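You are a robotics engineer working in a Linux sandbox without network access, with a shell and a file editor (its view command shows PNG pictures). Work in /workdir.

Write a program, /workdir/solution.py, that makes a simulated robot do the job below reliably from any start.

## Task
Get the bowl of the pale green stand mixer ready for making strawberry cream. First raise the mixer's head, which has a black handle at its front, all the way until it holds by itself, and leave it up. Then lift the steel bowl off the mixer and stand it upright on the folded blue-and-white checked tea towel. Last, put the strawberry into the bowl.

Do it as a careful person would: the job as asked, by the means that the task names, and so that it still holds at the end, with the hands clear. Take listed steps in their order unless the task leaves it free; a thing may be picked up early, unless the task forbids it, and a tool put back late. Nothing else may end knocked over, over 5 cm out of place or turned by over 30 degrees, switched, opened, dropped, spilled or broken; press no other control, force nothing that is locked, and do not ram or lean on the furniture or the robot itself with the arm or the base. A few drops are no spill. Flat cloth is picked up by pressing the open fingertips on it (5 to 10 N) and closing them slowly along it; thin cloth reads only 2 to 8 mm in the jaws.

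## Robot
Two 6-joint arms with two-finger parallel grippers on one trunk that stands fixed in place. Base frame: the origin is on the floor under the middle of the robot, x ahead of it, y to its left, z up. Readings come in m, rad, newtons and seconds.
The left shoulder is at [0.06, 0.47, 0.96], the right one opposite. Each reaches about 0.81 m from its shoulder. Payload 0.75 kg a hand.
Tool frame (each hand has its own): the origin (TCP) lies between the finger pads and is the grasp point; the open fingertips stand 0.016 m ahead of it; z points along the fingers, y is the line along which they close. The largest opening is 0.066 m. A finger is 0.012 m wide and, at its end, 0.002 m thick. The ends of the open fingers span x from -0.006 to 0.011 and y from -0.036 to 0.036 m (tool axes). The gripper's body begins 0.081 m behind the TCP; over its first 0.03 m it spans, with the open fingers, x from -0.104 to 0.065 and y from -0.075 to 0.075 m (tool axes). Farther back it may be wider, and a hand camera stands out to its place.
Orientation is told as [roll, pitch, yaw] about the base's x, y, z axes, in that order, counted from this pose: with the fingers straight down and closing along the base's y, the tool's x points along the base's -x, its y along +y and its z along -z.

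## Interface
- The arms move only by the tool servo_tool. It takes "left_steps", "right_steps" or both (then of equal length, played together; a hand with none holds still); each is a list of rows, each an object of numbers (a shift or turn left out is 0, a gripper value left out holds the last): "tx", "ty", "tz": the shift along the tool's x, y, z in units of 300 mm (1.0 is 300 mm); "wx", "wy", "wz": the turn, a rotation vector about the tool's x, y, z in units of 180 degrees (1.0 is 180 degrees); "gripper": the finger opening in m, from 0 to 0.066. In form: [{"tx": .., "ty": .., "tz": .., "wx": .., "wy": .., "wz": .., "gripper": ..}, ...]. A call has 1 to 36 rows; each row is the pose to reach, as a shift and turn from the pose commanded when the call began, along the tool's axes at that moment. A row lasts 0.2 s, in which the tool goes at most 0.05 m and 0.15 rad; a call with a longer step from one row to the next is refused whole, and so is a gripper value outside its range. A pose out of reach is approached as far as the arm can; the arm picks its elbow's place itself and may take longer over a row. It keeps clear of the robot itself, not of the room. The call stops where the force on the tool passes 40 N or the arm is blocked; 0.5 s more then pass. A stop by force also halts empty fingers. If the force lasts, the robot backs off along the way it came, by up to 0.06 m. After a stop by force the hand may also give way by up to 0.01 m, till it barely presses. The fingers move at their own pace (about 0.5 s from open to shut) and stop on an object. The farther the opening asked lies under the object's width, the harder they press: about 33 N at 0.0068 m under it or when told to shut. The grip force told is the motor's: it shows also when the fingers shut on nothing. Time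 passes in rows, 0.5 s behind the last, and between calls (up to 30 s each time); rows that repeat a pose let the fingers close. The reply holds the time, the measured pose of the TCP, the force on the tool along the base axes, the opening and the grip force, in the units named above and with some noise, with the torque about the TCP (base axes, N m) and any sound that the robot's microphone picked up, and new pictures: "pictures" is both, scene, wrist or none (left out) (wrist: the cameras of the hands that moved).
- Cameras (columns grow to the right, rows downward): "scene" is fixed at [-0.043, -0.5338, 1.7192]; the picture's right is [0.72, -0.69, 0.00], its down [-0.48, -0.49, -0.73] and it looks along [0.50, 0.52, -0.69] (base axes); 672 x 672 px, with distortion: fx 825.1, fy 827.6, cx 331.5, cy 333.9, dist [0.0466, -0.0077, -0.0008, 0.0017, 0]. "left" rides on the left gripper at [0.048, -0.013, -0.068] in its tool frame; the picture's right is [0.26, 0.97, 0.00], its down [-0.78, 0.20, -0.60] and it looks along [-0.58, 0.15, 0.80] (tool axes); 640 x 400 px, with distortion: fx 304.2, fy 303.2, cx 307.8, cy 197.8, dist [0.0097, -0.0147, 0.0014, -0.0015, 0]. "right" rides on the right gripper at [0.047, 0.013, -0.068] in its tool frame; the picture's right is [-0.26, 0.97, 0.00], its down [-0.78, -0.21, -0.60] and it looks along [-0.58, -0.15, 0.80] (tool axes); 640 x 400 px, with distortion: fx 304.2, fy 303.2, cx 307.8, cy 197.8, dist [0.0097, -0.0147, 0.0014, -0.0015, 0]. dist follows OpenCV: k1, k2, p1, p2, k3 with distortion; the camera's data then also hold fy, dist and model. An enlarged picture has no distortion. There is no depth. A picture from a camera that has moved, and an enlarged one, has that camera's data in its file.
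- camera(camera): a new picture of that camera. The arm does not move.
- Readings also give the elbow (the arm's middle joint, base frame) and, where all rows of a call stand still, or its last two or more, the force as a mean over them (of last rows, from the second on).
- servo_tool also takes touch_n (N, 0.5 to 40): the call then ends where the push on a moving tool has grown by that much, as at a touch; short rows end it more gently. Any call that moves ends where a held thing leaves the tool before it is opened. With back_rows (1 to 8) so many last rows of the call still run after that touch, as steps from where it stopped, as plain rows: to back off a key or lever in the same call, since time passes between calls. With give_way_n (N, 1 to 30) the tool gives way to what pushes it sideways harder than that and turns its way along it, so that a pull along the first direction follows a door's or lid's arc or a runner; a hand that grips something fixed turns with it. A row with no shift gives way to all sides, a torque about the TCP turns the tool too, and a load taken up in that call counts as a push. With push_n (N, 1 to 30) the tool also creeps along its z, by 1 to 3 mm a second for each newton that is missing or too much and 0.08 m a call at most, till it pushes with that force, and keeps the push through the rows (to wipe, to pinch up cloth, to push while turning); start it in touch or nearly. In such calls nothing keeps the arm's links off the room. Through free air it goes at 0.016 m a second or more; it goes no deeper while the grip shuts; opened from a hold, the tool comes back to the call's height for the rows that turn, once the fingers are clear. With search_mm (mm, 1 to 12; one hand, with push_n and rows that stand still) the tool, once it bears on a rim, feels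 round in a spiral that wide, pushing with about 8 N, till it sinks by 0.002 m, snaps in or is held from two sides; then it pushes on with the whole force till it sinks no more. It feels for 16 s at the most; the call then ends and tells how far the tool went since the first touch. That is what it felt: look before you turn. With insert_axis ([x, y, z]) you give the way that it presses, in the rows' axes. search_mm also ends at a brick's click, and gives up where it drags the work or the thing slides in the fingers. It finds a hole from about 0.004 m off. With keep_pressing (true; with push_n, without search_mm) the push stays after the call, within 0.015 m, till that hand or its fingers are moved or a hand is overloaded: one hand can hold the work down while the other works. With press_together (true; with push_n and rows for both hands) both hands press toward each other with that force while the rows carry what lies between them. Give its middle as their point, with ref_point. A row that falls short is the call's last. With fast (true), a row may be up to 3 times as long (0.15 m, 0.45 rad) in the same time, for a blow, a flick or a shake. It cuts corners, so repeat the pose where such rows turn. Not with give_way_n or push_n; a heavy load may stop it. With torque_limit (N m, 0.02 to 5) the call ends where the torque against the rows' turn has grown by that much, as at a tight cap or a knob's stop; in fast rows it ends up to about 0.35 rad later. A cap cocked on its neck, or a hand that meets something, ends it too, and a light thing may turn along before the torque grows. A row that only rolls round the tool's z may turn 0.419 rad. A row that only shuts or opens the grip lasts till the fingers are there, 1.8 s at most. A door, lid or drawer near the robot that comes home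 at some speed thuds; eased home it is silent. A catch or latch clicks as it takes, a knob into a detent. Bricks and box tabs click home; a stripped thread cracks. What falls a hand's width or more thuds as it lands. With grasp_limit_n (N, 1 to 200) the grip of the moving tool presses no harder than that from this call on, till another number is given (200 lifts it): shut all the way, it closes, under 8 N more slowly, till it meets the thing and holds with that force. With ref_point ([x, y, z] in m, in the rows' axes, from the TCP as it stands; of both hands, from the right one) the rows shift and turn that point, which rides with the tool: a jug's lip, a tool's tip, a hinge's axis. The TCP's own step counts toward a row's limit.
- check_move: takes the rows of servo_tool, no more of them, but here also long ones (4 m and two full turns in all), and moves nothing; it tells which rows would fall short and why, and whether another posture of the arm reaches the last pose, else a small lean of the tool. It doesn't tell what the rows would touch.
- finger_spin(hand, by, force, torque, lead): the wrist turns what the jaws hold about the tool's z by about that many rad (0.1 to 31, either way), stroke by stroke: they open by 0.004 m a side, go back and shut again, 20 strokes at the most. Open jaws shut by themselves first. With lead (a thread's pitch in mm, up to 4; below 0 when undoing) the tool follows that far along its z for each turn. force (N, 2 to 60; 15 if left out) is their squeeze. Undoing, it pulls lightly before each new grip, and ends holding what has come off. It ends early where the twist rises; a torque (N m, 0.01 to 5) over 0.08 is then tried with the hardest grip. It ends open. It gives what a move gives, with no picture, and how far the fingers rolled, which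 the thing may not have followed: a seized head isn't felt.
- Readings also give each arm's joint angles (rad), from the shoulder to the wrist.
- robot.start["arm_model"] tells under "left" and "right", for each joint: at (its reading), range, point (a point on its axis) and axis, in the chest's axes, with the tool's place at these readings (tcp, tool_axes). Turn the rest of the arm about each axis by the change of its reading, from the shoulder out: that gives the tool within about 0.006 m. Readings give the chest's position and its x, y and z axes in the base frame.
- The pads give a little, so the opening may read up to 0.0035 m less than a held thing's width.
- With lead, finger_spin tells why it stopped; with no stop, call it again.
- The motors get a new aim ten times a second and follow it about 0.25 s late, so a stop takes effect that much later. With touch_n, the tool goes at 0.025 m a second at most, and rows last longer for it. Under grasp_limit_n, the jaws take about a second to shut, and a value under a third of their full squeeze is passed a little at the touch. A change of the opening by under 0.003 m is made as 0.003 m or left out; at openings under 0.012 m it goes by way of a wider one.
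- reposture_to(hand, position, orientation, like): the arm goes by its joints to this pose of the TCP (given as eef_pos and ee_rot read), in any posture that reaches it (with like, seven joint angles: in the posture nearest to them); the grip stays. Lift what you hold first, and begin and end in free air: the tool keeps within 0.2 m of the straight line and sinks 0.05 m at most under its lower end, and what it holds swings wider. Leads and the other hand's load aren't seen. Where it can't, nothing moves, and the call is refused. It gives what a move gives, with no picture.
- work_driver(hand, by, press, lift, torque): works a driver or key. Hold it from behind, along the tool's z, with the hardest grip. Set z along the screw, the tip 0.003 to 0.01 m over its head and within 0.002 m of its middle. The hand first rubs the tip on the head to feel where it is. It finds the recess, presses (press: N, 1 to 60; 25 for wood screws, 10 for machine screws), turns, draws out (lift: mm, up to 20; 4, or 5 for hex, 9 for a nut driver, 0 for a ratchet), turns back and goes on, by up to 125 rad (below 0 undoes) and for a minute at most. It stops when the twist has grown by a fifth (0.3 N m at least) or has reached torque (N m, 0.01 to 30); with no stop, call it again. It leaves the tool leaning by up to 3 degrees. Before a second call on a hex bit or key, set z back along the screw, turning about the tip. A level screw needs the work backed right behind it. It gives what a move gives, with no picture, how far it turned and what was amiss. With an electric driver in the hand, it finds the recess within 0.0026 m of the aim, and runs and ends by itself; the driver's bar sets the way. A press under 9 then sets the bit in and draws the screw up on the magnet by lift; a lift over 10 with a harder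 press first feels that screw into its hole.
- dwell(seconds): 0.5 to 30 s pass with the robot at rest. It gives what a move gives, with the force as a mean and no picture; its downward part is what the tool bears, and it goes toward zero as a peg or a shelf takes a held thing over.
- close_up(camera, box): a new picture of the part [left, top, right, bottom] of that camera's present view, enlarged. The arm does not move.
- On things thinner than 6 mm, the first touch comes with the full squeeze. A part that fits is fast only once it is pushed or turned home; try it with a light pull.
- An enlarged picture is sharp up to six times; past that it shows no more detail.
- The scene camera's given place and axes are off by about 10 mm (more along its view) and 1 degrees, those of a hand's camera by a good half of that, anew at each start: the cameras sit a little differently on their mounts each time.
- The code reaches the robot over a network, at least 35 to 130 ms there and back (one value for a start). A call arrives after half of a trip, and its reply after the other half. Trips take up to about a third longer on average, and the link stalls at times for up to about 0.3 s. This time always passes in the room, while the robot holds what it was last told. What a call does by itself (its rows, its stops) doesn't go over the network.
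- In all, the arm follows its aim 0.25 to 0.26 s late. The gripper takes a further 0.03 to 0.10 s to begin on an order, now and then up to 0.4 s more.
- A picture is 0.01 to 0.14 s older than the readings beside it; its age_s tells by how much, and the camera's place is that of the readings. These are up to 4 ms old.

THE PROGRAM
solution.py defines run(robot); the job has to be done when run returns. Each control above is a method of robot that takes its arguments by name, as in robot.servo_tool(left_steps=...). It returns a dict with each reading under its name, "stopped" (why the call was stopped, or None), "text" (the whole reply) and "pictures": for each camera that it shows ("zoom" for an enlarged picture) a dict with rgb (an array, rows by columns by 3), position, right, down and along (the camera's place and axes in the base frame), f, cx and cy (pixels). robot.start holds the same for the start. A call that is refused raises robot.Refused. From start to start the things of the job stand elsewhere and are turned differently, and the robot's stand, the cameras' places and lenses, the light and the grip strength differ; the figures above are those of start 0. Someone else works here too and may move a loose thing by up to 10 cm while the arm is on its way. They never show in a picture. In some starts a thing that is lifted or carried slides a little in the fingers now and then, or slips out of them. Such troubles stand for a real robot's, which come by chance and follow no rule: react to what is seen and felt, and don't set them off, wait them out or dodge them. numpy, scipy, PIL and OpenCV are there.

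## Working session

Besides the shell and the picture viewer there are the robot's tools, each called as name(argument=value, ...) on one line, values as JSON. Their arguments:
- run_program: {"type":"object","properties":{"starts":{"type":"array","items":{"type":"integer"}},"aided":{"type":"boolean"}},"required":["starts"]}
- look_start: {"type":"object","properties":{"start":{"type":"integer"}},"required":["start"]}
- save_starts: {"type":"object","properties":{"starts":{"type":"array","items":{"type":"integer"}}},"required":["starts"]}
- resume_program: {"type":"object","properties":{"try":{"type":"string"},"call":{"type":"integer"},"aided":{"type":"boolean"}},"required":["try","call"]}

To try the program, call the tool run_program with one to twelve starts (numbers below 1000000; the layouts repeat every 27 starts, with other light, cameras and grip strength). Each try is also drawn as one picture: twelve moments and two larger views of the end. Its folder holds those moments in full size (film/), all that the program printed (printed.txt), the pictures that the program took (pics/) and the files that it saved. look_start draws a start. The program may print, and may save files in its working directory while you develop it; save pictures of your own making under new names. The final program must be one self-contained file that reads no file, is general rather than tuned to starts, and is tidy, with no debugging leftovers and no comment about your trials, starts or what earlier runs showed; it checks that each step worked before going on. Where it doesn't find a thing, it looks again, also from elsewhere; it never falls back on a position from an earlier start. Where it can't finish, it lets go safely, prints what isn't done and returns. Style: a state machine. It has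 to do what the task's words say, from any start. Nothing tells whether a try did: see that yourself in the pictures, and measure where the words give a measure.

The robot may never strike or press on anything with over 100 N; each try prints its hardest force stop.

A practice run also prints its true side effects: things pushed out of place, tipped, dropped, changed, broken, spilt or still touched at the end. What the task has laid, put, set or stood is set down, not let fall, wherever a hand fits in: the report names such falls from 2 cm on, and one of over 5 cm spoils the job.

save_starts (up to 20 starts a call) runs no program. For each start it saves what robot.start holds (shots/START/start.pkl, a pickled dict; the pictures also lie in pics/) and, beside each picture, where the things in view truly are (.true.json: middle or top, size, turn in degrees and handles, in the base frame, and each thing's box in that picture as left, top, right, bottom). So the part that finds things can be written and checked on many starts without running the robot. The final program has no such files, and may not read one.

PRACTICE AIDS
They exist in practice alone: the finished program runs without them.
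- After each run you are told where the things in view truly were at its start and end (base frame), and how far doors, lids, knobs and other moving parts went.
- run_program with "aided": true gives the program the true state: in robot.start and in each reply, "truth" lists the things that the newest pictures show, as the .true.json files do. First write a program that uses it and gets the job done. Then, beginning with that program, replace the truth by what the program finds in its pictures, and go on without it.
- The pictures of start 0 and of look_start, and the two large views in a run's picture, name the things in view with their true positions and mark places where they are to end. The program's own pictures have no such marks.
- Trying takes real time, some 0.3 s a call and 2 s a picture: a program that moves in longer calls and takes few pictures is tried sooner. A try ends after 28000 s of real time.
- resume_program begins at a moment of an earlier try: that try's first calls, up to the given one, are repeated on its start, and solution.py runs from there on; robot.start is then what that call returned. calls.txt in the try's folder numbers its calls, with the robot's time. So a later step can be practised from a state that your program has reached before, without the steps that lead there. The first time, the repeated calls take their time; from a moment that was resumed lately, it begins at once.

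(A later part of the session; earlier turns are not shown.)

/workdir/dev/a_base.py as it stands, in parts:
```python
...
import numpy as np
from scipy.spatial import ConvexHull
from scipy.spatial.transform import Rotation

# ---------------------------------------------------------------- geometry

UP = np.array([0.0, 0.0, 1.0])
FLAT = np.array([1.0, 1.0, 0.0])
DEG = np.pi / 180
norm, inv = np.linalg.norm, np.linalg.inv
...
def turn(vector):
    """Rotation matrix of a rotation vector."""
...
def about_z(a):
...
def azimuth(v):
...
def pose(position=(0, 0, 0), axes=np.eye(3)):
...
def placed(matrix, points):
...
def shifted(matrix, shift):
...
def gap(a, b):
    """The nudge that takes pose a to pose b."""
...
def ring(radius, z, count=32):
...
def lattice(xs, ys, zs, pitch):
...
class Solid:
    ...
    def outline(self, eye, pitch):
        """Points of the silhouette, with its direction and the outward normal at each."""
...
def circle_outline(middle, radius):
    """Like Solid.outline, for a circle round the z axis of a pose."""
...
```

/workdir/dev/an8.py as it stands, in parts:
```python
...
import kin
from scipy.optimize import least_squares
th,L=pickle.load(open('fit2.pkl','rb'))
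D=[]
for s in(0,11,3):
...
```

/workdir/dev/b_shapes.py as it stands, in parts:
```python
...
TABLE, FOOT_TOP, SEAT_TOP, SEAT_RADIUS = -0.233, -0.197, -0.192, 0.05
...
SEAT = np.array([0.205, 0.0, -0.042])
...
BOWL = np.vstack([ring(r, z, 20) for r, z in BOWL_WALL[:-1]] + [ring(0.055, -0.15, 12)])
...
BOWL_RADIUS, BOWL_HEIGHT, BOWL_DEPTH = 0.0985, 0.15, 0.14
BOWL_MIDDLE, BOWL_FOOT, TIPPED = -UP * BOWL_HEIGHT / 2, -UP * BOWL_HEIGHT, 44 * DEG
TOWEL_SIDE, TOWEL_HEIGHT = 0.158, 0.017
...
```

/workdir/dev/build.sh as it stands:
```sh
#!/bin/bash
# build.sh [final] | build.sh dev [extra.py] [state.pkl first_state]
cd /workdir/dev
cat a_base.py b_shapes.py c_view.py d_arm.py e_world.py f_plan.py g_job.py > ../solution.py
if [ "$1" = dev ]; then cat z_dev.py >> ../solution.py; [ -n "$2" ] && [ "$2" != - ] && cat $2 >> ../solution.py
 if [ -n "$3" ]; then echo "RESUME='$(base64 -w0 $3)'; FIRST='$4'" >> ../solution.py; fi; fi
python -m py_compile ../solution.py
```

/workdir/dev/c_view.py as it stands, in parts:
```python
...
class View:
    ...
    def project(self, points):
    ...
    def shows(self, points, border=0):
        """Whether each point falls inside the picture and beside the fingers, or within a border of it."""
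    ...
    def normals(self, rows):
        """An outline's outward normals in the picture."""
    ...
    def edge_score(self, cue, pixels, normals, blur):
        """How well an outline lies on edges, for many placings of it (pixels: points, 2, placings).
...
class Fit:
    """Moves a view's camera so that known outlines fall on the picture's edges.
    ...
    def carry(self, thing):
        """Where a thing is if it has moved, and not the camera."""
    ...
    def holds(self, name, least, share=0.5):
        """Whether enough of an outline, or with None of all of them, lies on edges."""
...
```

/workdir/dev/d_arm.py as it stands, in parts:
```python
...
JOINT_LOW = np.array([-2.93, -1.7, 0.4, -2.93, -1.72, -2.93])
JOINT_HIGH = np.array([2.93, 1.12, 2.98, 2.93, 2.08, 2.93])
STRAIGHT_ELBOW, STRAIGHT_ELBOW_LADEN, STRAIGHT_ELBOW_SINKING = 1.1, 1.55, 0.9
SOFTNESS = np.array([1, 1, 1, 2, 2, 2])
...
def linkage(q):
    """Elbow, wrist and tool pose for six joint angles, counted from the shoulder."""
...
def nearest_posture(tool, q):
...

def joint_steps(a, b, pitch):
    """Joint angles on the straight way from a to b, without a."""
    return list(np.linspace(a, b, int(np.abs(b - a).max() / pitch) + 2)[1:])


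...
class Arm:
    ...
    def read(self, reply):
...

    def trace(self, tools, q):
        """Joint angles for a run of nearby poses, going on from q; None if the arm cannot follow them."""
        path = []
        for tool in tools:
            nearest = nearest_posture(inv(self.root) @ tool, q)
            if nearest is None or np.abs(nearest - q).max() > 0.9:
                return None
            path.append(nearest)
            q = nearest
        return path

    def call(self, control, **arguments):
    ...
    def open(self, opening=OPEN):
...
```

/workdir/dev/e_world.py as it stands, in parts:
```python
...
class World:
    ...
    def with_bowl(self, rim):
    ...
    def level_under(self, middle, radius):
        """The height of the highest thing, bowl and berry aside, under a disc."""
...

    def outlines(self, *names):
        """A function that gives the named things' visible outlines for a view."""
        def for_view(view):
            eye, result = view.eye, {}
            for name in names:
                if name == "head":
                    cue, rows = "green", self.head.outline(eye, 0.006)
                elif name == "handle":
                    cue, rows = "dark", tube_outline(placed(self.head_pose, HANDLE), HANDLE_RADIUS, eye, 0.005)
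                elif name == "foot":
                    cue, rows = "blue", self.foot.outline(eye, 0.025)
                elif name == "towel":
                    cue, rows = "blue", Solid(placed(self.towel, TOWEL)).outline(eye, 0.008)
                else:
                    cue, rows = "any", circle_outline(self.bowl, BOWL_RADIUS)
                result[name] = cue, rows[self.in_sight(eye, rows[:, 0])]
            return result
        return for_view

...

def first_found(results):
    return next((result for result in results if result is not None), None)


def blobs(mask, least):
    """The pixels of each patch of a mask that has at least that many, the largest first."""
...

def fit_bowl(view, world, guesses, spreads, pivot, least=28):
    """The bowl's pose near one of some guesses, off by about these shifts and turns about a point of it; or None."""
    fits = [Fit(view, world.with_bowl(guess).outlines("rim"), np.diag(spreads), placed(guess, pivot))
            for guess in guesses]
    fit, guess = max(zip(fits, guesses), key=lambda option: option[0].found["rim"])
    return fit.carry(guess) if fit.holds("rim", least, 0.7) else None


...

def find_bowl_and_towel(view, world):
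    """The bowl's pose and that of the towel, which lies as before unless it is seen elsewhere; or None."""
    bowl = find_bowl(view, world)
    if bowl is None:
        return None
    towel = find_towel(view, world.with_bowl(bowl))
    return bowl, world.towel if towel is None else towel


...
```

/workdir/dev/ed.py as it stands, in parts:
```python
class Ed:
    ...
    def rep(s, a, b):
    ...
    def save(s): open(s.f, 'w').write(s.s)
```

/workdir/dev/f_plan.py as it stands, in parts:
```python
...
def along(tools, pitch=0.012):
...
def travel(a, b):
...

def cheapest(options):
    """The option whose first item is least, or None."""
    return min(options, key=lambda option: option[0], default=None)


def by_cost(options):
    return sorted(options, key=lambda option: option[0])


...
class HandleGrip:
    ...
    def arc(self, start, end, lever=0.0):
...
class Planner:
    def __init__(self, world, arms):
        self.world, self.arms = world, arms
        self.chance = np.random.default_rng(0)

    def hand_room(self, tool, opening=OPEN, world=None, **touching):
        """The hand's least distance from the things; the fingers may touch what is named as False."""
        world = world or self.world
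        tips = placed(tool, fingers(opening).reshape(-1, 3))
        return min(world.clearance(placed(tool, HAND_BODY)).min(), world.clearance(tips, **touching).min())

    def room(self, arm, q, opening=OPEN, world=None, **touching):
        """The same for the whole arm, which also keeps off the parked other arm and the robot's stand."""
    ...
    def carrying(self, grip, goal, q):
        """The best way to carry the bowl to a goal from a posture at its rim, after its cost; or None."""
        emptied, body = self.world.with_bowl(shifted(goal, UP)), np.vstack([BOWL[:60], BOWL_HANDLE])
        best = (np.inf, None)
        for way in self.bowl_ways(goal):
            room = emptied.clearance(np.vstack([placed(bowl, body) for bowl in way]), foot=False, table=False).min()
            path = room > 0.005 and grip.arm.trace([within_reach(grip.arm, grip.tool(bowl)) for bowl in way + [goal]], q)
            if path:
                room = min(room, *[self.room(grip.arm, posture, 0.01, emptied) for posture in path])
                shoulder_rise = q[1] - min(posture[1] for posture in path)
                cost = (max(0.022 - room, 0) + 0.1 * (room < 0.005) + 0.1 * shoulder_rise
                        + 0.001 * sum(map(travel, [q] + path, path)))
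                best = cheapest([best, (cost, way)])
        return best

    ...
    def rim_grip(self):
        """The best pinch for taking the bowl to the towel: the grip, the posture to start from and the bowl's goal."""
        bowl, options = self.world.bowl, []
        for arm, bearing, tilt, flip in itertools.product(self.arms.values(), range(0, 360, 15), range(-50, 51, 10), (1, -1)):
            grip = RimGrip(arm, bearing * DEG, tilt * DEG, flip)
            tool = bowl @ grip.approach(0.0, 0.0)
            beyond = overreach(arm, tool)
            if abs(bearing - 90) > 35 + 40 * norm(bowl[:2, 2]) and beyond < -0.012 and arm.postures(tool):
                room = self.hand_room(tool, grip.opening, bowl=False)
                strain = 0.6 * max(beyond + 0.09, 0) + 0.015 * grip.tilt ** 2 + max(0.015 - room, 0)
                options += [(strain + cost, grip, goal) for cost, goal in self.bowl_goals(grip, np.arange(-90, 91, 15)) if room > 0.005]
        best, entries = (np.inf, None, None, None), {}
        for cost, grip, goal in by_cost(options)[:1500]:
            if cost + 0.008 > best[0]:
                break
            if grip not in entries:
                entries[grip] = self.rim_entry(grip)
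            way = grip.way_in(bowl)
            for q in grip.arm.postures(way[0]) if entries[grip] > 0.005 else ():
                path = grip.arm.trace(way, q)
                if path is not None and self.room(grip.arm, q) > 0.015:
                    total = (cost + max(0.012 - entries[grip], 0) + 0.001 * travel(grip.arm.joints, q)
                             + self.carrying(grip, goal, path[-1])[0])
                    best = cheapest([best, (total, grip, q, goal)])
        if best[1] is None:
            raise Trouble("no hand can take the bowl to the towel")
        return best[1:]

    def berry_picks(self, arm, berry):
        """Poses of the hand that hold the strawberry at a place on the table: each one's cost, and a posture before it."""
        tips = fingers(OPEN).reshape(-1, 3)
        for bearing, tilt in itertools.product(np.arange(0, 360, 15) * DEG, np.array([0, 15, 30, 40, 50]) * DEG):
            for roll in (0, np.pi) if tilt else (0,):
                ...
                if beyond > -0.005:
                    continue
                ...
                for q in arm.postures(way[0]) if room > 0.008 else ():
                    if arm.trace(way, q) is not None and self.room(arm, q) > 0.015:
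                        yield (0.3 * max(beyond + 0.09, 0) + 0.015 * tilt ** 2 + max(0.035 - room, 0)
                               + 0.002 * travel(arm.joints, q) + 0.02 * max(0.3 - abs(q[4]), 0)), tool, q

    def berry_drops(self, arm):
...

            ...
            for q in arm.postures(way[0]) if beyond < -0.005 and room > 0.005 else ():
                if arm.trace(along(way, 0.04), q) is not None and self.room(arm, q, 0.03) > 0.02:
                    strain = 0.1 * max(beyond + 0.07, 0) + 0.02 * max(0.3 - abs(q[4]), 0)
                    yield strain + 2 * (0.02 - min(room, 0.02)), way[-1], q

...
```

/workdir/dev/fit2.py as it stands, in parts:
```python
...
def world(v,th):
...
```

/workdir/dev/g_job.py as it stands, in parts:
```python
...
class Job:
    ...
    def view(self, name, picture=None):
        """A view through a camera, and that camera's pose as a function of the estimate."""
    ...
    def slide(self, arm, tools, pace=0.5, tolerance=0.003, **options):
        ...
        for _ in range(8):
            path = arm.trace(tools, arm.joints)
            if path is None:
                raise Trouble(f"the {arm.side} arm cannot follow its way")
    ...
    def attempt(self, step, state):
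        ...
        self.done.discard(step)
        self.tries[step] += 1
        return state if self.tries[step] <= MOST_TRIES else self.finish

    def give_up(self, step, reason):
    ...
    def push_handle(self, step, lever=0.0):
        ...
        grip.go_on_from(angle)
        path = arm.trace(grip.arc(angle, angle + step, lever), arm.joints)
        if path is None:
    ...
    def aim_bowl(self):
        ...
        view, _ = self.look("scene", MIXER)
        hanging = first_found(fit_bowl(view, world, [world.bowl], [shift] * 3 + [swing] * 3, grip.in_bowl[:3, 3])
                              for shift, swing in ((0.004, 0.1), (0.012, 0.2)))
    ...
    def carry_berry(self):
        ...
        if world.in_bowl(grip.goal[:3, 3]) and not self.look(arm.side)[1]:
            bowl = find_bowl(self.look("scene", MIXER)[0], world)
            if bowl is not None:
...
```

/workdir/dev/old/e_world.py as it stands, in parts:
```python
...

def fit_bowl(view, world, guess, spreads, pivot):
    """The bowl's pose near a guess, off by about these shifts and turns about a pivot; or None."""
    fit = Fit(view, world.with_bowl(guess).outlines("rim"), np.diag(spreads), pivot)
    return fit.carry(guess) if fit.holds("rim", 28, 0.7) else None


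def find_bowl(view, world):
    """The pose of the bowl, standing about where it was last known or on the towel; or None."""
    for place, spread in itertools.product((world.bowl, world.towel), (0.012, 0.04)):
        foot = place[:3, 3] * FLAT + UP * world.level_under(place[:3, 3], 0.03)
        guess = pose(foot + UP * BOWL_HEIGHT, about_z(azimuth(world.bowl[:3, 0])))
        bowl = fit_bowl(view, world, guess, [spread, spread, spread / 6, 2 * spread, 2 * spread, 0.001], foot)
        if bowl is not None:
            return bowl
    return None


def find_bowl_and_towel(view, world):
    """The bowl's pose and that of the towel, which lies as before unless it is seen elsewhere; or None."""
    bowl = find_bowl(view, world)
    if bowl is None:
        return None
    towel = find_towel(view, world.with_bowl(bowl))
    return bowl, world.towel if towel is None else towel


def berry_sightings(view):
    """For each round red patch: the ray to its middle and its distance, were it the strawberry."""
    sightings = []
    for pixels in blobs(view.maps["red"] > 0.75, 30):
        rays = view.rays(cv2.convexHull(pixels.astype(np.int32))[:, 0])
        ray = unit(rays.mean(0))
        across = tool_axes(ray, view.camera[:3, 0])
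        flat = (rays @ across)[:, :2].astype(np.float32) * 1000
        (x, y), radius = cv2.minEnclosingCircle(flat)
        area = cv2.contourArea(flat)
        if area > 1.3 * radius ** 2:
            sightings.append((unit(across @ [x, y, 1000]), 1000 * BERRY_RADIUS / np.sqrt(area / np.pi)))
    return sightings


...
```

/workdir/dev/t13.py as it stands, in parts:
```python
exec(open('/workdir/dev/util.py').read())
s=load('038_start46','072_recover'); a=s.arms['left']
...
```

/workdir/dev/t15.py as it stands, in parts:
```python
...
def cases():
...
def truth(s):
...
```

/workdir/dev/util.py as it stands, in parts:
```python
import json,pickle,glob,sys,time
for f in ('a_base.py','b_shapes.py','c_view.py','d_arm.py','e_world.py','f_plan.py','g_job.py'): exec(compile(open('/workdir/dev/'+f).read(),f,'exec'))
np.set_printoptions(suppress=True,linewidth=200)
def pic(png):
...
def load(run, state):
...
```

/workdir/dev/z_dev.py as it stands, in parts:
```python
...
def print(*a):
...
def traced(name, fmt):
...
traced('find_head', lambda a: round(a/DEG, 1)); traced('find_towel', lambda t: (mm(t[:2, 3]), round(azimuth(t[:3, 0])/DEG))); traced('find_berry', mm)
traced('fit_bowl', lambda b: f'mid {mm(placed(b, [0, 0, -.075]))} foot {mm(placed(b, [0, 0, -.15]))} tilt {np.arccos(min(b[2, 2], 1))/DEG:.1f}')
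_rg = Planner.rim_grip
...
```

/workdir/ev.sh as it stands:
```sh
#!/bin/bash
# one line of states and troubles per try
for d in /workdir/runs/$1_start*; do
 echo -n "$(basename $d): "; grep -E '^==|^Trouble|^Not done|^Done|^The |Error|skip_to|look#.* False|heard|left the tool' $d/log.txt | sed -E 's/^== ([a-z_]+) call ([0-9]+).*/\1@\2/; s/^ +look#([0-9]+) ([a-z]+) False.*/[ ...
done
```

```bash
cd /workdir/dev; cat ed.py; cp -r /workdir/dev /workdir/dev_bak_0800; cat > /tmp/e1.py <<'EOF'
import sys; sys.path.insert(0,'/workdir/dev')
from ed import Ed
Ed('a_base.py').rep("from scipy.spatial import ConvexHull\n", "from scipy.optimize import least_squares\nfrom scipy.spatial import ConvexHull\n").save()
e=Ed('d_arm.py')
e.rep('''def joint_steps(a, b, pitch):''','''def eased_posture(tool, q):
    """Joint angles near q that come close to a pose, using the spare ends of their ranges; or None."""
    def miss(p):
        return np.r_[gap(linkage(p)[2], tool) * np.repeat([1, 0.15], 3), 0.004 * (p - q)]

    low, high = JOINT_LOW - JOINT_SPARE, JOINT_HIGH + JOINT_SPARE
    result = least_squares(miss, np.clip(q, low + 1e-6, high - 1e-6), bounds=(low, high), max_nfev=15)
    return result.x if norm(result.fun) < 0.015 else None


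def joint_steps(a, b, pitch):''')
e.rep("STRAIGHT_ELBOW, STRAIGHT_ELBOW_LADEN,","JOINT_SPARE = 0.07\nSTRAIGHT_ELBOW, STRAIGHT_ELBOW_LADEN,")
e.rep('''    def trace(self, tools, q):
        """Joint angles for a run of nearby poses, going on from q; None if the arm cannot follow them."""
        path = []
        for tool in tools:
            nearest = nearest_posture(inv(self.root) @ tool, q)
            if nearest is None or np.abs(nearest - q).max() > 0.9:
                return None
            path.append(nearest)
            q = nearest
        return path
''','''    def trace(self, tools, q, eased=False):
        """Joint angles for a run of nearby poses, going on from q; None if the arm cannot follow them."""
        path = []
        for tool in inv(self.root) @ tools:
            nearest = nearest_posture(tool, q)
            if nearest is None or np.abs(nearest - q).max() > 0.9:
                nearest = eased_posture(tool, q) if eased else None
            if nearest is None:
                return None
            path.append(nearest)
            q = nearest
        return path
''').save()
e=Ed('e_world.py')
e.rep('''                else:
                    cue, rows = "any", circle_outline(self.bowl, BOWL_RADIUS)
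''','''                elif name == "wall":
                    cue, rows = "any", self.wall_outline(eye, 0.008)
                else:
                    cue, rows = "any", circle_outline(self.bowl, BOWL_RADIUS)
''')
e.rep('''    def outlines(self, *names):''','''    def wall_outline(self, eye, pitch):
        """The bowl's silhouette without its rim."""
        rows = self.bowl_hull.outline(eye, pitch)
        return rows[placed(inv(self.bowl), rows[:, 0])[:, 2] < -0.005]

    def outlines(self, *names):''')
s=open('e_world.py').read()
a=s.index('def fit_bowl('); b=s.index('def find_bowl_and_towel')
e.rep(s[a:b],'''def fit_bowl(view, world, guess, spreads, pivot):
    """The bowl's pose, off a guess by about these shifts and turns about a point of the bowl; or None."""
    fit = Fit(view, world.with_bowl(guess).outlines("rim"), np.diag(spreads), placed(guess, pivot))
    return fit.carry(guess) if fit.holds("rim", 28, 0.7) else None


def find_standing_bowl(view, world):
    """The pose of the bowl if it stands about where it was last known, on the towel or on its seat; else None."""
    yaw = about_z(azimuth(world.bowl[:3, 0]))
    guesses = [pose(foot * FLAT + UP * (world.level_under(foot, 0.03) + BOWL_HEIGHT), yaw)
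               for foot in (placed(world.bowl, BOWL_FOOT), world.towel[:3, 3], SEAT)]
    in_plain_view = view.shows(placed(guesses[0], ring(BOWL_RADIUS, 0))).mean() > 0.8
    return first_found(fit_bowl(view, world, guess, [shift, shift, shift / 6, 2 * shift, 2 * shift, 0.001], BOWL_FOOT)
                       for shift in ((0.012, 0.04) if in_plain_view else (0.012,)) for guess in guesses)


def find_fallen_bowl(view, world):
    """The pose of the bowl, upright or on its side, anywhere round its way from the seat to the towel; or None."""
    shifts = lattice((-0.24, 0.24), (-0.28, 0.28), (0, 0), 0.012)
    guesses, finds = [], []
    for lean in [np.zeros(3), *ring(BOWL_TIPPED, 0, 16)]:
        axes = turn(lean) @ about_z(azimuth(world.bowl[:3, 0]))
        height = TABLE + TOWEL_HEIGHT / 2 - (BOWL @ axes[2]).min()
        guess = pose((SEAT + world.towel[:3, 3]) / 2 * FLAT + UP * height, axes)
        rows = np.vstack([circle_outline(guess, BOWL_RADIUS)[::2], world.with_bowl(guess).wall_outline(view.eye, 0.012)])
        score = view.edge_score("any", view.project(rows[:, :1] + shifts).swapaxes(1, 2), view.normals(rows), 3)
        guesses.append((-score.max() / len(rows), shifted(guess, shifts[score.argmax()])))
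    spread = np.diag([0.012, 0.012, 0.015, 0.15, 0.15, 0.001])
    for _, bowl in by_cost(guesses)[:6]:
        for _ in range(2):
            fit = Fit(view, world.with_bowl(bowl).outlines("rim", "wall"), spread, bowl[:3, 3])
            bowl = fit.carry(bowl)
        if fit.holds("rim", 50, 0.82) and fit.holds(None, 75, 0.68):
            finds.append((-sum(fit.found.values()), bowl))
    return cheapest(finds)[1] if finds else None


def find_bowl(view, world):
    return first_found(finder(view, world) for finder in (find_standing_bowl, find_fallen_bowl))


''')
e.rep('''def first_found(results):
    return next((result for result in results if result is not None), None)


''','').save()
Ed('b_shapes.py').rep("BOWL_FOOT, TIPPED =","BOWL_FOOT, BOWL_TIPPED =").save()
e=Ed('f_plan.py')
e.rep('''def cheapest(options):
    """The option whose first item is least, or None."""
    return min(options, key=lambda option: option[0], default=None)


def by_cost(options):
    return sorted(options, key=lambda option: option[0])
''','''def awkwardness(path):
    """A cost for postures near the end of a joint's range or with a straight wrist."""
    spare = np.delete(np.minimum(path - JOINT_LOW, JOINT_HIGH - path), 2, axis=1).min()
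    return 0.03 * max(0.15 - spare, 0) + 0.02 * max(0.3 - np.abs(path)[:, 4].min(), 0)
''')
e.rep('''        self.chance = np.random.default_rng(0)
''','''        self.chance = np.random.default_rng(0)
        self.variety = 0.0

    def whim(self):
        """A random cost, so that a grip that keeps failing is not chosen every time."""
        return self.variety * self.chance.random() if self.variety else 0.0
''')
e.rep('''                cost = (max(0.022 - room, 0) + 0.1 * (room < 0.005) + 0.1 * shoulder_rise
''','''                cost = (max(0.022 - room, 0) + 0.1 * (room < 0.005) + 0.1 * shoulder_rise + awkwardness([q] + path)
''')
e.rep("0.015 * grip.tilt ** 2 + max(0.015 - room, 0)\n","0.015 * grip.tilt ** 2 + max(0.015 - room, 0) + self.whim()\n")
e.rep('''                    total = (cost + max(0.012 - entries[grip], 0) + 0.001 * travel(grip.arm.joints, q)
''','''                    total = (cost + max(0.012 - entries[grip], 0) + 0.001 * travel(grip.arm.joints, q) + awkwardness(path)
''')
e.rep('''                    if arm.trace(way, q) is not None and self.room(arm, q) > 0.015:
                        yield (0.3 * max(beyond + 0.09, 0) + 0.015 * tilt ** 2 + max(0.035 - room, 0)
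                               + 0.002 * travel(arm.joints, q) + 0.02 * max(0.3 - abs(q[4]), 0)), tool, q
''','''                    path = arm.trace(way[:2] + [tool] + way[3:], q)
                    if path and self.room(arm, q) > 0.015:
                        yield (0.3 * max(beyond + 0.09, 0) + 0.015 * tilt ** 2 + max(0.035 - room, 0)
                               + 0.002 * travel(arm.joints, q) + awkwardness(path) + self.whim()), tool, q
'''.replace("way[:2] + [tool] + way[3:]","way"))
e.rep('''                if arm.trace(along(way, 0.04), q) is not None and self.room(arm, q, 0.03) > 0.02:
                    strain = 0.1 * max(beyond + 0.07, 0) + 0.02 * max(0.3 - abs(q[4]), 0)
''','''                path = arm.trace(along(way, 0.04), q)
                if path and self.room(arm, q, 0.03) > 0.02:
                    strain = 0.1 * max(beyond + 0.07, 0) + awkwardness(path) + self.whim()
''').save()
e=Ed('a_base.py')
e.rep('''# ---------------------------------------------------------------- geometry
''','''# ---------------------------------------------------------------- choosing


def first_found(results):
    return next((result for result in results if result is not None), None)


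def by_cost(options):
    """Options sorted by their first item."""
    return sorted(options, key=lambda option: option[0])


def cheapest(options):
    """The option whose first item is least, or None."""
    return min(options, key=lambda option: option[0], default=None)


# ---------------------------------------------------------------- geometry
''').save()
e=Ed('g_job.py')
e.rep("path = arm.trace(tools, arm.joints)\n","path = arm.trace(tools, arm.joints, eased=True)\n")
e.rep("path = arm.trace(grip.arc(angle, angle + step, lever), arm.joints)","path = arm.trace(grip.arc(angle, angle + step, lever), arm.joints, eased=True)")
e.rep("fit_bowl(view, world, [world.bowl], [shift]","fit_bowl(view, world, world.bowl, [shift]")
e.rep('''        self.tries[step] += 1
''','''        self.tries[step] += 1
        self.planner.variety = 0.01 * max(self.tries[step] - 2, 0)
''')
e.rep("bowl = find_bowl(self.look","bowl = find_standing_bowl(self.look").save()
Ed('z_dev.py').rep("traced('fit_bowl', lambda b:","for _n in ('fit_bowl', 'find_fallen_bowl'): traced(_n, lambda b:").save()
EOF
python /tmp/e1.py && cat > t16.py <<'EOF'
from t15 import *
for run,st,png,_ in cases():
    s=load(run,st); s.hold=None; d=pic(png); view,_=s.view('scene',d); tm,tt=truth(s); t=time.time()
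    f=lambda b: None if b is None else (round(norm(placed(b,BOWL_MIDDLE)-tm)*1e3), round(np.arccos(min(b[2,2],1))/DEG))
    print(run,st,'true tilt',tt,'standing',f(find_standing_bowl(view,s.world)),'fallen',f(find_fallen_bowl(view,s.world)),round(time.time()-t,1))
EOF
python t16.py
```

```text
class Ed:
    def __init__(s, f): s.f = f; s.s = open(f).read()
    def rep(s, a, b):
        assert s.s.count(a) == 1, (s.s.count(a), a)
        s.s = s.s.replace(a, b); return s
    def span(s, a, b, new):
        i = s.s.index(a); j = s.s.index(b, i + 1) if b else len(s.s)
        s.s = s.s[:i] + new + s.s[j:]; return s
    def save(s): open(s.f, 'w').write(s.s)
047_start64 033_check_bowl true tilt 0 standing (3, 0) fallen None 1.8
047_start64 052_check_bowl true tilt 44 standing None fallen None 1.9
047_start64 075_check_bowl true tilt 44 standing None fallen None 1.8
047_start64 091_check_bowl true tilt 44 standing None fallen None 1.7
047_start65 069_check_bowl true tilt 0 standing (3, 0) fallen None 1.3
047_start65 099_check_bowl true tilt 0 standing None fallen None 1.3
047_start65 133_check_bowl true tilt 49 standing None fallen None 1.3
047_start65 152_check_bowl true tilt 49 standing None fallen (19, 51) 1.6
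047_start55 042_check_bowl true tilt 0 standing (3, 0) fallen None 1.3
047_start55 064_check_bowl true tilt 13 standing (16, 10) fallen (11, 11) 1.5
047_start55 068_check_bowl true tilt 0 standing (3, 0) fallen (19, 2) 1.3
047_start55 099_check_bowl true tilt 0 standing (4, 0) fallen None 1.2
047_start57 033_check_bowl true tilt 0 standing (3, 0) fallen None 1.4
047_start57 052_check_bowl true tilt 0 standing None fallen None 1.4
047_start57 088_check_bowl true tilt 0 standing None fallen None 1.4
047_start57 117_check_bowl true tilt 0 standing (13, 0) fallen (6, 1) 1.4
047_start54 043_check_bowl true tilt 0 standing None fallen None 1.5
047_start54 059_check_bowl true tilt 0 standing (3, 1) fallen None 1.3
047_start54 063_check_bowl true tilt 0 standing (3, 0) fallen None 1.3
047_start54 067_check_bowl true tilt 0 standing (3, 0) fallen None 1.3
042_start54 045_check_bowl true tilt 0 standing None fallen None 1.5
042_start54 078_check_bowl true tilt 44 standing None fallen (15, 37) 1.4
042_start54 088_check_bowl true tilt 44 standing None fallen (15, 39) 1.4
042_start54 097_check_bowl true tilt 44 standing None fallen (14, 39) 1.4
041_start46 078_finish true tilt 43 standing None fallen (17, 44) 1.9
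042_start66 033_check_bowl true tilt 0 standing (3, 0) fallen None 1.5
042_start66 055_check_bowl true tilt 0 standing (4, 1) fallen (17, 1) 1.3
042_start66 085_check_bowl true tilt 0 standing None fallen None 1.4
042_start66 116_check_bowl true tilt 0 standing (4, 0) fallen (22, 2) 1.4
040_start49 044_check_bowl true tilt 0 standing (3, 0) fallen None 1.4
040_start49 063_check_bowl true tilt 0 standing (4, 0) fallen None 1.4
040_start49 068_check_bowl true tilt 0 standing (4, 0) fallen None 1.6
040_start49 099_check_bowl true tilt 0 standing (4, 0) fallen (9, 0) 1.5
```

```bash
cd /workdir/dev; ./build.sh dev
```

```text
(no output)
```

run_program(starts=[68,69,70,71,72,73,74,81,82,83,84,87], aided=true)

```text
start 68: the program ran to its end; ended at 210 s after 96 calls; force stops 8, the hardest at 40 N; side effects: none; picture: runs/048_start68/film.png
truly, at the start (base frame, m): stand mixer head middle [0.708, -0.056, 1.036], turned to -0.0 degrees (shut 0.0, open 50.0); mixer bowl middle [0.663, -0.126, 0.866], turned -45.0 degrees; folded tea towel middle [0.58, 0.127, 0.758], turned -45.0 degrees; hulled strawberry middle [0.489, -0.037, 0.768], turned 125.0 degrees
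truly, at the end (base frame, m): stand mixer head middle [0.767, 0.004, 1.111], turned to 49.7 degrees (shut 0.0, open 50.0); mixer bowl middle [0.669, -0.097, 0.866], turned -43.0 degrees; folded tea towel middle [0.58, 0.127, 0.758], turned -45.0 degrees; hulled strawberry middle [0.489, -0.037, 0.768], turned 125.0 degrees
truly, parts that move: stand mixer head turns from 0 (shut) to 50 (open) degrees: -0 at the start, -0 to 49.7 on the way, 49.7 at the end; stand mixer beater turns from 0 (shut) to 180 (open) degrees: 0 at the start, 0 to 0.1 on the way, 0.1 at the end

start 69: the program ran to its end; ended at 322 s after 120 calls; force stops 5, the hardest at 40 N; side effects: none; picture: runs/048_start69/film.png
truly, at the start (base frame, m): stand mixer head middle [0.708, -0.056, 1.036], turned to -0.0 degrees (shut 0.0, open 50.0); mixer bowl middle [0.663, -0.126, 0.866], turned -45.0 degrees; folded tea towel middle [0.58, 0.127, 0.758], turned -45.0 degrees; hulled strawberry middle [0.486, 0.025, 0.768], turned -37.0 degrees
truly, at the end (base frame, m): stand mixer head middle [0.768, 0.004, 1.112], turned to 49.8 degrees (shut 0.0, open 50.0); mixer bowl middle [0.588, 0.102, 0.842], turned -25.0 degrees; folded tea towel middle [0.58, 0.127, 0.758], turned -45.0 degrees; hulled strawberry middle [0.486, 0.025, 0.768], turned -37.0 degrees
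truly, parts that move: stand mixer head turns from 0 (shut) to 50 (open) degrees: -0 at the start, -0 to 49.9 on the way, 49.8 at the end; stand mixer beater turns from 0 (shut) to 180 (open) degrees: 0 at the start, 0 to 0.1 on the way, 0.1 at the end; stand mixer speed dial turns from 0 (shut) to 120 (open) degrees: 0 at the start, 0 to 0 on the way, 0 at the end

start 70: the program ran to its end; ended at 309 s after 138 calls; force stops 0; side effects: none; picture: runs/048_start70/film.png
truly, at the start (base frame, m): stand mixer head middle [0.637, -0.056, 1.036], turned to -0.0 degrees (shut 0.0, open 50.0); mixer bowl middle [0.593, -0.126, 0.866], turned -45.0 degrees; folded tea towel middle [0.509, 0.127, 0.758], turned -45.0 degrees; hulled strawberry middle [0.403, -0.04, 0.768], turned -2.0 degrees
truly, at the end (base frame, m): stand mixer head middle [0.697, 0.005, 1.112], turned to 50.0 degrees (shut 0.0, open 50.0); mixer bowl middle [0.525, 0.113, 0.842], turned -22.0 degrees; folded tea towel middle [0.509, 0.127, 0.758], turned -45.0 degrees; hulled strawberry middle [0.529, 0.115, 0.791], turned 52.0 degrees
truly, parts that move: stand mixer head turns from 0 (shut) to 50 (open) degrees: -0 at the start, -0 to 50 on the way, 50 at the end; stand mixer beater turns from 0 (shut) to 180 (open) degrees: 0 at the start, 0 to 0 on the way, 0 at the end; stand mixer speed dial turns from 0 (shut) to 120 (open) degrees: 0 at the start, 0 to 0 on the way, 0 at the end

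start 71: the program did not end by itself; ended at 0 s after 0 calls; force stops 0; side effects: mixer head was not taken as far as it goes; picture: runs/048_start71/film.png
truly, at the start (base frame, m): stand mixer head middle [0.708, -0.056, 1.036], turned to -0.0 degrees (shut 0.0, open 50.0); mixer bowl middle [0.663, -0.126, 0.866], turned -45.0 degrees; folded tea towel middle [0.58, 0.127, 0.758], turned -45.0 degrees; hulled strawberry middle [0.422, -0.12, 0.768], turned 143.0 degrees
truly, at the end (base frame, m): stand mixer head middle [0.708, -0.056, 1.036], turned to -0.0 degrees (shut 0.0, open 50.0); mixer bowl middle [0.663, -0.126, 0.866], turned -45.0 degrees; folded tea towel middle [0.58, 0.127, 0.758], turned -45.0 degrees; hulled strawberry middle [0.422, -0.12, 0.768], turned 143.0 degrees
truly, parts that move: stand mixer head turns from 0 (shut) to 50 (open) degrees: -0 at the start, -0 to -0 on the way, -0 at the end

start 72: the program ran to its end; ended at 303 s after 107 calls; force stops 0; side effects: none; picture: runs/048_start72/film.png
truly, at the start (base frame, m): stand mixer head middle [0.672, -0.091, 1.036], turned to -0.0 degrees (shut 0.0, open 50.0); mixer bowl middle [0.628, -0.161, 0.866], turned -45.0 degrees; folded tea towel middle [0.544, 0.092, 0.758], turned -45.0 degrees; hulled strawberry middle [0.38, -0.095, 0.768], turned -38.0 degrees
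truly, at the end (base frame, m): stand mixer head middle [0.733, -0.031, 1.112], turned to 50.0 degrees (shut 0.0, open 50.0); mixer bowl middle [0.554, 0.098, 0.842], turned -25.0 degrees; folded tea towel middle [0.545, 0.092, 0.758], turned -45.0 degrees; hulled strawberry middle [0.563, 0.095, 0.791], turned -14.0 degrees
truly, parts that move: stand mixer head turns from 0 (shut) to 50 (open) degrees: -0 at the start, -0 to 50 on the way, 50 at the end; stand mixer beater turns from 0 (shut) to 180 (open) degrees: 0 at the start, 0 to 0 on the way, 0 at the end

start 73: the program ran to its end; ended at 242 s after 107 calls; force stops 0; side effects: none; picture: runs/048_start73/film.png
truly, at the start (base frame, m): stand mixer head middle [0.637, -0.056, 1.036], turned to -0.0 degrees (shut 0.0, open 50.0); mixer bowl middle [0.593, -0.126, 0.866], turned -45.0 degrees; folded tea towel middle [0.509, 0.127, 0.758], turned -45.0 degrees; hulled strawberry middle [0.262, -0.131, 0.768], turned -6.0 degrees
truly, at the end (base frame, m): stand mixer head middle [0.696, 0.003, 1.111], turned to 49.1 degrees (shut 0.0, open 50.0); mixer bowl middle [0.53, 0.119, 0.842], turned -25.0 degrees; folded tea towel middle [0.509, 0.127, 0.758], turned -45.0 degrees; hulled strawberry middle [0.537, 0.112, 0.791], turned 84.0 degrees
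truly, parts that move: stand mixer head turns from 0 (shut) to 50 (open) degrees: -0 at the start, -0 to 50 on the way, 49.1 at the end; stand mixer beater turns from 0 (shut) to 180 (open) degrees: 0 at the start, 0 to 0 on the way, 0 at the end; stand mixer speed dial turns from 0 (shut) to 120 (open) degrees: 0 at the start, 0 to 0 on the way, 0 at the end

start 74: the program ran to its end; ended at 623 s after 235 calls; force stops 17, the hardest at 40 N; side effects: none; picture: runs/048_start74/film.png
truly, at the start (base frame, m): stand mixer head middle [0.708, -0.056, 1.036], turned to -0.0 degrees (shut 0.0, open 50.0); mixer bowl middle [0.663, -0.126, 0.866], turned -45.0 degrees; folded tea towel middle [0.58, 0.127, 0.758], turned -45.0 degrees; hulled strawberry middle [0.385, -0.163, 0.768], turned -78.0 degrees
truly, at the end (base frame, m): stand mixer head middle [0.768, 0.005, 1.112], turned to 49.9 degrees (shut 0.0, open 50.0); mixer bowl middle [0.602, 0.13, 0.842], turned 4.0 degrees; folded tea towel middle [0.58, 0.127, 0.758], turned -45.0 degrees; hulled strawberry middle [0.608, 0.117, 0.791], turned -54.0 degrees
truly, parts that move: stand mixer head turns from 0 (shut) to 50 (open) degrees: -0 at the start, -0 to 50 on the way, 49.9 at the end; stand mixer beater turns from 0 (shut) to 180 (open) degrees: 0 at the start, 0 to 0.1 on the way, 0.1 at the end

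start 81: the program did not end by itself; ended at 0 s after 0 calls; force stops 0; side effects: mixer head was not taken as far as it goes; picture: runs/048_start81/film.png
truly, at the start (base frame, m): stand mixer head middle [0.672, -0.02, 1.036], turned to -0.0 degrees (shut 0.0, open 50.0); mixer bowl middle [0.628, -0.091, 0.866], turned -45.0 degrees; folded tea towel middle [0.544, 0.163, 0.758], turned -45.0 degrees; hulled strawberry middle [0.311, -0.115, 0.768], turned -101.0 degrees
truly, at the end (base frame, m): stand mixer head middle [0.672, -0.02, 1.036], turned to -0.0 degrees (shut 0.0, open 50.0); mixer bowl middle [0.628, -0.091, 0.866], turned -45.0 degrees; folded tea towel middle [0.544, 0.163, 0.758], turned -45.0 degrees; hulled strawberry middle [0.311, -0.115, 0.768], turned -101.0 degrees
truly, parts that move: stand mixer head turns from 0 (shut) to 50 (open) degrees: -0 at the start, -0 to -0 on the way, -0 at the end

start 82: the program ran to its end; ended at 229 s after 101 calls; force stops 2, the hardest at 40 N; side effects: none; picture: runs/048_start82/film.png
truly, at the start (base frame, m): stand mixer head middle [0.64, 0.261, 1.036], turned to -0.0 degrees (shut 0.0, open 50.0); mixer bowl middle [0.658, 0.18, 0.866], turned 0.0 degrees; folded tea towel middle [0.42, 0.3, 0.758], turned 0.0 degrees; hulled strawberry middle [0.474, -0.026, 0.768], turned -145.0 degrees
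truly, at the end (base frame, m): stand mixer head middle [0.64, 0.346, 1.112], turned to 50.0 degrees (shut 0.0, open 50.0); mixer bowl middle [0.421, 0.274, 0.842], turned -93.0 degrees; folded tea towel middle [0.42, 0.3, 0.758], turned 0.0 degrees; hulled strawberry middle [0.442, 0.29, 0.791], turned -113.0 degrees
truly, parts that move: stand mixer head turns from 0 (shut) to 50 (open) degrees: -0 at the start, -0 to 50 on the way, 50 at the end; stand mixer beater turns from 0 (shut) to 180 (open) degrees: 0 at the start, 0 to 0 on the way, 0 at the end

start 83: the program ran to its end; ended at 369 s after 141 calls; force stops 8, the hardest at 40 N; side effects: none; picture: runs/048_start83/film.png
truly, at the start (base frame, m): stand mixer head middle [0.637, -0.127, 1.036], turned to -0.0 degrees (shut 0.0, open 50.0); mixer bowl middle [0.593, -0.197, 0.866], turned -45.0 degrees; folded tea towel middle [0.509, 0.057, 0.758], turned -45.0 degrees; hulled strawberry middle [0.381, -0.081, 0.768], turned 86.0 degrees
truly, at the end (base frame, m): stand mixer head middle [0.697, -0.067, 1.111], turned to 49.6 degrees (shut 0.0, open 50.0); mixer bowl middle [0.539, 0.048, 0.842], turned 6.0 degrees; folded tea towel middle [0.51, 0.056, 0.758], turned -45.0 degrees; hulled strawberry middle [0.542, 0.028, 0.791], turned 75.0 degrees; stand mixer beater middle [0.577, -0.187, 1.073], turned to 0.0 degrees (shut 0.0, open 180.0)
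truly, parts that move: stand mixer head turns from 0 (shut) to 50 (open) degrees: -0 at the start, -0 to 50 on the way, 49.6 at the end; stand mixer beater turns from 0 (shut) to 180 (open) degrees: 0 at the start, 0 to 0 on the way, 0 at the end

start 84: the program ran to its end; ended at 257 s after 103 calls; force stops 1, the hardest at 40 N; side effects: none; picture: runs/048_start84/film.png
truly, at the start (base frame, m): stand mixer head middle [0.637, -0.056, 1.036], turned to -0.0 degrees (shut 0.0, open 50.0); mixer bowl middle [0.593, -0.126, 0.866], turned -45.0 degrees; folded tea towel middle [0.509, 0.127, 0.758], turned -45.0 degrees; hulled strawberry middle [0.39, -0.134, 0.768], turned 94.0 degrees
truly, at the end (base frame, m): stand mixer head middle [0.696, 0.004, 1.111], turned to 49.4 degrees (shut 0.0, open 50.0); mixer bowl middle [0.544, 0.118, 0.842], turned -23.0 degrees; folded tea towel middle [0.509, 0.127, 0.758], turned -45.0 degrees; hulled strawberry middle [0.546, 0.12, 0.791], turned 118.0 degrees
truly, parts that move: stand mixer head turns from 0 (shut) to 50 (open) degrees: -0 at the start, -0 to 50 on the way, 49.4 at the end; stand mixer beater turns from 0 (shut) to 180 (open) degrees: 0 at the start, 0 to 0 on the way, 0 at the end; stand mixer speed dial turns from 0 (shut) to 120 (open) degrees: 0 at the start, 0 to 0 on the way, 0 at the end

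start 87: the program ran to its end; ended at 285 s after 104 calls; force stops 0; side effects: none; picture: runs/048_start87/film.png
truly, at the start (base frame, m): stand mixer head middle [0.672, -0.091, 1.036], turned to -0.0 degrees (shut 0.0, open 50.0); mixer bowl middle [0.628, -0.161, 0.866], turned -45.0 degrees; folded tea towel middle [0.544, 0.092, 0.758], turned -45.0 degrees; hulled strawberry middle [0.43, -0.04, 0.768], turned 79.0 degrees
truly, at the end (base frame, m): stand mixer head middle [0.733, -0.031, 1.112], turned to 50.0 degrees (shut 0.0, open 50.0); mixer bowl middle [0.565, 0.092, 0.842], turned -25.0 degrees; folded tea towel middle [0.545, 0.092, 0.758], turned -45.0 degrees; hulled strawberry middle [0.577, 0.098, 0.791], turned 86.0 degrees
truly, parts that move: stand mixer head turns from 0 (shut) to 50 (open) degrees: -0 at the start, -0 to 50 on the way, 50 at the end; stand mixer beater turns from 0 (shut) to 180 (open) degrees: 0 at the start, 0 to 0 on the way, 0 at the end
```

```bash
cd /workdir; ./ev.sh 048 900; ls -la runs/048_start71 runs/048_start81; cat runs/048_start71/printed.txt runs/048_start81/printed.txt | tail -30; tail -5 runs/048_start71/log.txt runs/048_start81/log.txt
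```

```text
048_start68: grasp_handle@0 grasp_bowl@42 carry_bowl@50 Trouble: the right arm was stopped. recover@58 [no fit scene#73] grasp_bowl@75 Trouble: no hand can take the bowl to the towel. recover@75 grasp_bowl@78 Trouble: no hand can take the bowl to the towel. recover@78 grasp_bowl@81 Trouble: no hand can take the bowl to the towel. recover@81 grasp_bowl@84 Trouble: no hand can take the bowl to the towel. recover@84 grasp_bowl@87 Trouble: no hand can take the bowl to the towel. recover@87 grasp_bowl@90 Trouble: no hand can take the bowl to the towel. recover@90 * skip_to None Not done: standing the bowl on the towel; putting the strawberry into the bowl. 

048_start69: grasp_handle@0 grasp_bowl@48 carry_bowl@54 grasp_berry@98 Trouble: no hand can take the strawberry to the bowl. recover@98 grasp_berry@101 Trouble: no hand can take the strawberry to the bowl. recover@101 grasp_berry@104 Trouble: no hand can take the strawberry to the bowl. recover@104 grasp_berry@107 Trouble: no hand can take the strawberry to the bowl. recover@107 grasp_berry@110 Trouble: no hand can take the strawberry to the bowl. recover@110 grasp_berry@113 Trouble: no hand can take the strawberry to the bowl. recover@113 grasp_berry@116 Trouble: no hand can take the strawberry to the bowl. recover@116 Not done: putting the strawberry into the bowl. 

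048_start70: grasp_handle@0 grasp_bowl@34 carry_bowl@40 grasp_berry@75 [no fit left#83] Trouble: the strawberry is not where it was. recover@86 grasp_berry@96 [no fit left#99] carry_berry@106 grasp_handle@119 [no fit right#123] [no fit right#125] Trouble: the fingers missed the handle. recover@129 * skip_to None Done. 

048_start71: 
048_start72: grasp_handle@0 grasp_bowl@37 carry_bowl@43 grasp_berry@71 [no fit left#84] carry_berry@89 Done. 

048_start73: grasp_handle@0 grasp_bowl@43 carry_bowl@50 grasp_berry@77 [no fit left#86] carry_berry@94 Done. 

048_start74: grasp_handle@0 Trouble: the right arm was stopped. recover@40 grasp_handle@46 Trouble: the fingers missed the handle. recover@60 grasp_handle@66 * skip_to None [#80 'stopped in row 10: the held thing left the tool'] Trouble: the right hand lost its hold. recover@80 grasp_bowl@88 carry_bowl@95 grasp_bowl@132 carry_bowl@149 grasp_berry@175 [no fit left#177] Trouble: the strawberry is not where it was. recover@180 grasp_berry@186 carry_berry@195 grasp_berry@203 [no fit left#206] carry_berry@211 Done. 

048_start81: 
048_start82: grasp_handle@0 [no fit scene#40] grasp_bowl@44 carry_bowl@50 [no fit scene#74] grasp_berry@76 * skip_to None [no fit left#80] carry_berry@87 [no fit left#90] Done. 

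048_start83: grasp_handle@0 grasp_bowl@35 carry_bowl@42 Trouble: the right arm was stopped. recover@58 [no fit scene#76] grasp_bowl@77 carry_bowl@92 [no fit scene#110] grasp_berry@114 carry_berry@121 Done. 

048_start84: grasp_handle@0 grasp_bowl@35 carry_bowl@41 grasp_berry@71 * skip_to None [no fit left#81] carry_berry@88 [no fit left#92] Done. 

048_start87: grasp_handle@0 grasp_bowl@35 carry_bowl@41 grasp_berry@69 carry_berry@86 Done. 

runs/048_start71:
total 912
drwxr-xr-x   4 agent agent   4096 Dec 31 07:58 .
drwxr-xr-x 124 agent agent   4096 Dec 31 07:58 ..
drwxr-xr-x   2 agent agent   4096 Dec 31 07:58 film
-rw-r--r--   1 agent agent 788061 Jan  1  1970 film.png
-rw-r--r--   1 agent agent    133 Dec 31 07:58 log.txt
drwxr-xr-x   2 agent agent   4096 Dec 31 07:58 pics
-rw-r--r--   1 agent agent      0 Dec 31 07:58 printed.txt
-rw-r--r--   1 agent agent 104743 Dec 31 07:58 solution.py
-rw-r--r--   1 agent agent  13973 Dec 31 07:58 state_000_find_mixer.pkl

runs/048_start81:
total 888
drwxr-xr-x   4 agent agent   4096 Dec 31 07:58 .
drwxr-xr-x 124 agent agent   4096 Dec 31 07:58 ..
drwxr-xr-x   2 agent agent   4096 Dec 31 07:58 film
-rw-r--r--   1 agent agent 763352 Jan  1  1970 film.png
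-rw-r--r--   1 agent agent    133 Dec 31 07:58 log.txt
drwxr-xr-x   2 agent agent   4096 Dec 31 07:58 pics
-rw-r--r--   1 agent agent      0 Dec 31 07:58 printed.txt
-rw-r--r--   1 agent agent 104743 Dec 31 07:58 solution.py
-rw-r--r--   1 agent agent  13973 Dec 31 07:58 state_000_find_mixer.pkltail: option used in invalid context -- 5
```

```bash
cd /workdir; cat runs/048_start71/log.txt runs/048_start81/log.txt; ls -la runs/048_start7[0-4]/log.txt runs/048_start8*/log.txt runs/048_start6*/log.txt --time-style=full-iso; head -5 runs/048_start70/log.txt | cut -c1-200; grep -h '^==' runs/048_start68/log.txt | cut -c1-60
```

```text
== find_mixer call 0 cpu 1 head -0.0 bowl [ 206   -1 -116] tilt 0 yaw 0 foot 0.79 towel [  86 -220 -224] strawberry [ 372 -157 -214]
== find_mixer call 0 cpu 0 head -0.0 bowl [ 205    0 -116] tilt 0 yaw 0 foot 0.79 towel [  85 -221 -224] strawberry [ 446 -189 -214]
-rw-r--r-- 1 agent agent 18711 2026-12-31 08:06:07.576009325 +0000 runs/048_start68/log.txt
-rw-r--r-- 1 agent agent 23893 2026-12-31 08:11:01.646228180 +0000 runs/048_start69/log.txt
-rw-r--r-- 1 agent agent 22560 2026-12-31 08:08:40.261816984 +0000 runs/048_start70/log.txt
-rw-r--r-- 1 agent agent   133 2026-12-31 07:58:11.520839484 +0000 runs/048_start71/log.txt
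-rw-r--r-- 1 agent agent 17079 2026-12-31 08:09:10.142431876 +0000 runs/048_start72/log.txt
-rw-r--r-- 1 agent agent 17047 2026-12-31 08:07:25.718004016 +0000 runs/048_start73/log.txt
-rw-r--r-- 1 agent agent 37179 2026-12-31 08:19:56.835349277 +0000 runs/048_start74/log.txt
-rw-r--r-- 1 agent agent   133 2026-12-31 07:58:08.606686689 +0000 runs/048_start81/log.txt
-rw-r--r-- 1 agent agent 16621 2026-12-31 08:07:33.258240959 +0000 runs/048_start82/log.txt
-rw-r--r-- 1 agent agent 23111 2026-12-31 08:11:50.429712463 +0000 runs/048_start83/log.txt
-rw-r--r-- 1 agent agent 16812 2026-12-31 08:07:52.306466994 +0000 runs/048_start84/log.txt
-rw-r--r-- 1 agent agent 16783 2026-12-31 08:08:18.136305709 +0000 runs/048_start87/log.txt
== find_mixer call 0 cpu 1 head -0.0 bowl [ 205    0 -116] tilt 0 yaw 0 foot 0.79 towel [  86 -220 -224] strawberry [ 279 -177 -214]
* find_towel (array([  91, -220]), 0)
* find_berry [ 286 -178 -215]
== grasp_handle call 0 cpu 4 head -0.0 bowl [ 205    0 -116] tilt 0 yaw 0 foot 0.79 towel [  86 -220 -224] strawberry [ 279 -177 -214]
   #1 t=7 r rows=10 F=[2.4, -0.4, 7.6] w=0.0659 g=0.1 p [422  14 130] q [ 0.17 -0.11  1.78  0.77  1.16 -0.19]
== find_mixer call 0 cpu 1 head -0.0 bowl [ 206   -1 -116] t
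== grasp_handle call 0 cpu 4 head -0.0 bowl [ 206   -1 -116]
== raise_head call 11 cpu 6 head -0.0 bowl [ 206   -1 -116] 
== check_head call 39 cpu 6 head 49.7 bowl [ 206   -1 -116] 
== check_bowl call 40 cpu 7 head 49.7 bowl [ 206   -1 -116] 
== grasp_bowl call 42 cpu 8 head 49.7 bowl [ 206   -1 -116] 
== carry_bowl call 50 cpu 12 head 49.7 bowl [ 208   -4 -115]
== recover call 58 cpu 12 head 49.7 bowl [ 201  -11 -113] ti
== stand_bowl call 58 cpu 12 head 49.7 bowl [ 201  -11 -113]
== check_head call 72 cpu 12 head 49.7 bowl [ 182  -17 -116]
== check_bowl call 73 cpu 12 head 49.7 bowl [ 182  -17 -116]
== grasp_bowl call 75 cpu 13 head 49.7 bowl [ 182  -17 -116]
== recover call 75 cpu 15 head 49.7 bowl [ 182  -17 -116] ti
== check_head call 75 cpu 15 head 49.7 bowl [ 182  -17 -116]
== check_bowl call 76 cpu 15 head 49.7 bowl [ 182  -17 -116]
== grasp_bowl call 78 cpu 16 head 49.7 bowl [ 182  -17 -116]
== recover call 78 cpu 18 head 49.7 bowl [ 182  -17 -116] ti
== check_head call 78 cpu 18 head 49.7 bowl [ 182  -17 -116]
== check_bowl call 79 cpu 18 head 49.7 bowl [ 182  -17 -116]
== grasp_bowl call 81 cpu 19 head 49.7 bowl [ 182  -17 -116]
== recover call 81 cpu 20 head 49.7 bowl [ 182  -17 -116] ti
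== check_head call 81 cpu 20 head 49.7 bowl [ 182  -17 -116]
== check_bowl call 82 cpu 21 head 49.7 bowl [ 182  -17 -116]
== grasp_bowl call 84 cpu 22 head 49.7 bowl [ 182  -17 -116]
== recover call 84 cpu 23 head 49.7 bowl [ 182  -17 -116] ti
== check_head call 84 cpu 23 head 49.7 bowl [ 182  -17 -116]
== check_bowl call 85 cpu 24 head 49.7 bowl [ 182  -17 -116]
== grasp_bowl call 87 cpu 25 head 49.7 bowl [ 182  -17 -116]
== recover call 87 cpu 26 head 49.7 bowl [ 182  -17 -116] ti
== check_head call 87 cpu 26 head 49.7 bowl [ 182  -17 -116]
== check_bowl call 88 cpu 27 head 49.7 bowl [ 182  -17 -116]
== grasp_bowl call 90 cpu 28 head 49.7 bowl [ 182  -17 -116]
== recover call 90 cpu 29 head 49.7 bowl [ 182  -17 -116] ti
== check_head call 90 cpu 29 head 49.7 bowl [ 182  -17 -116]
== check_bowl call 91 cpu 30 head 49.7 bowl [ 182  -17 -116]
== finish call 93 cpu 31 head 49.7 bowl [ 182  -17 -116] til
== report call 96 cpu 32 head 49.7 bowl [ 182  -17 -116] til
```

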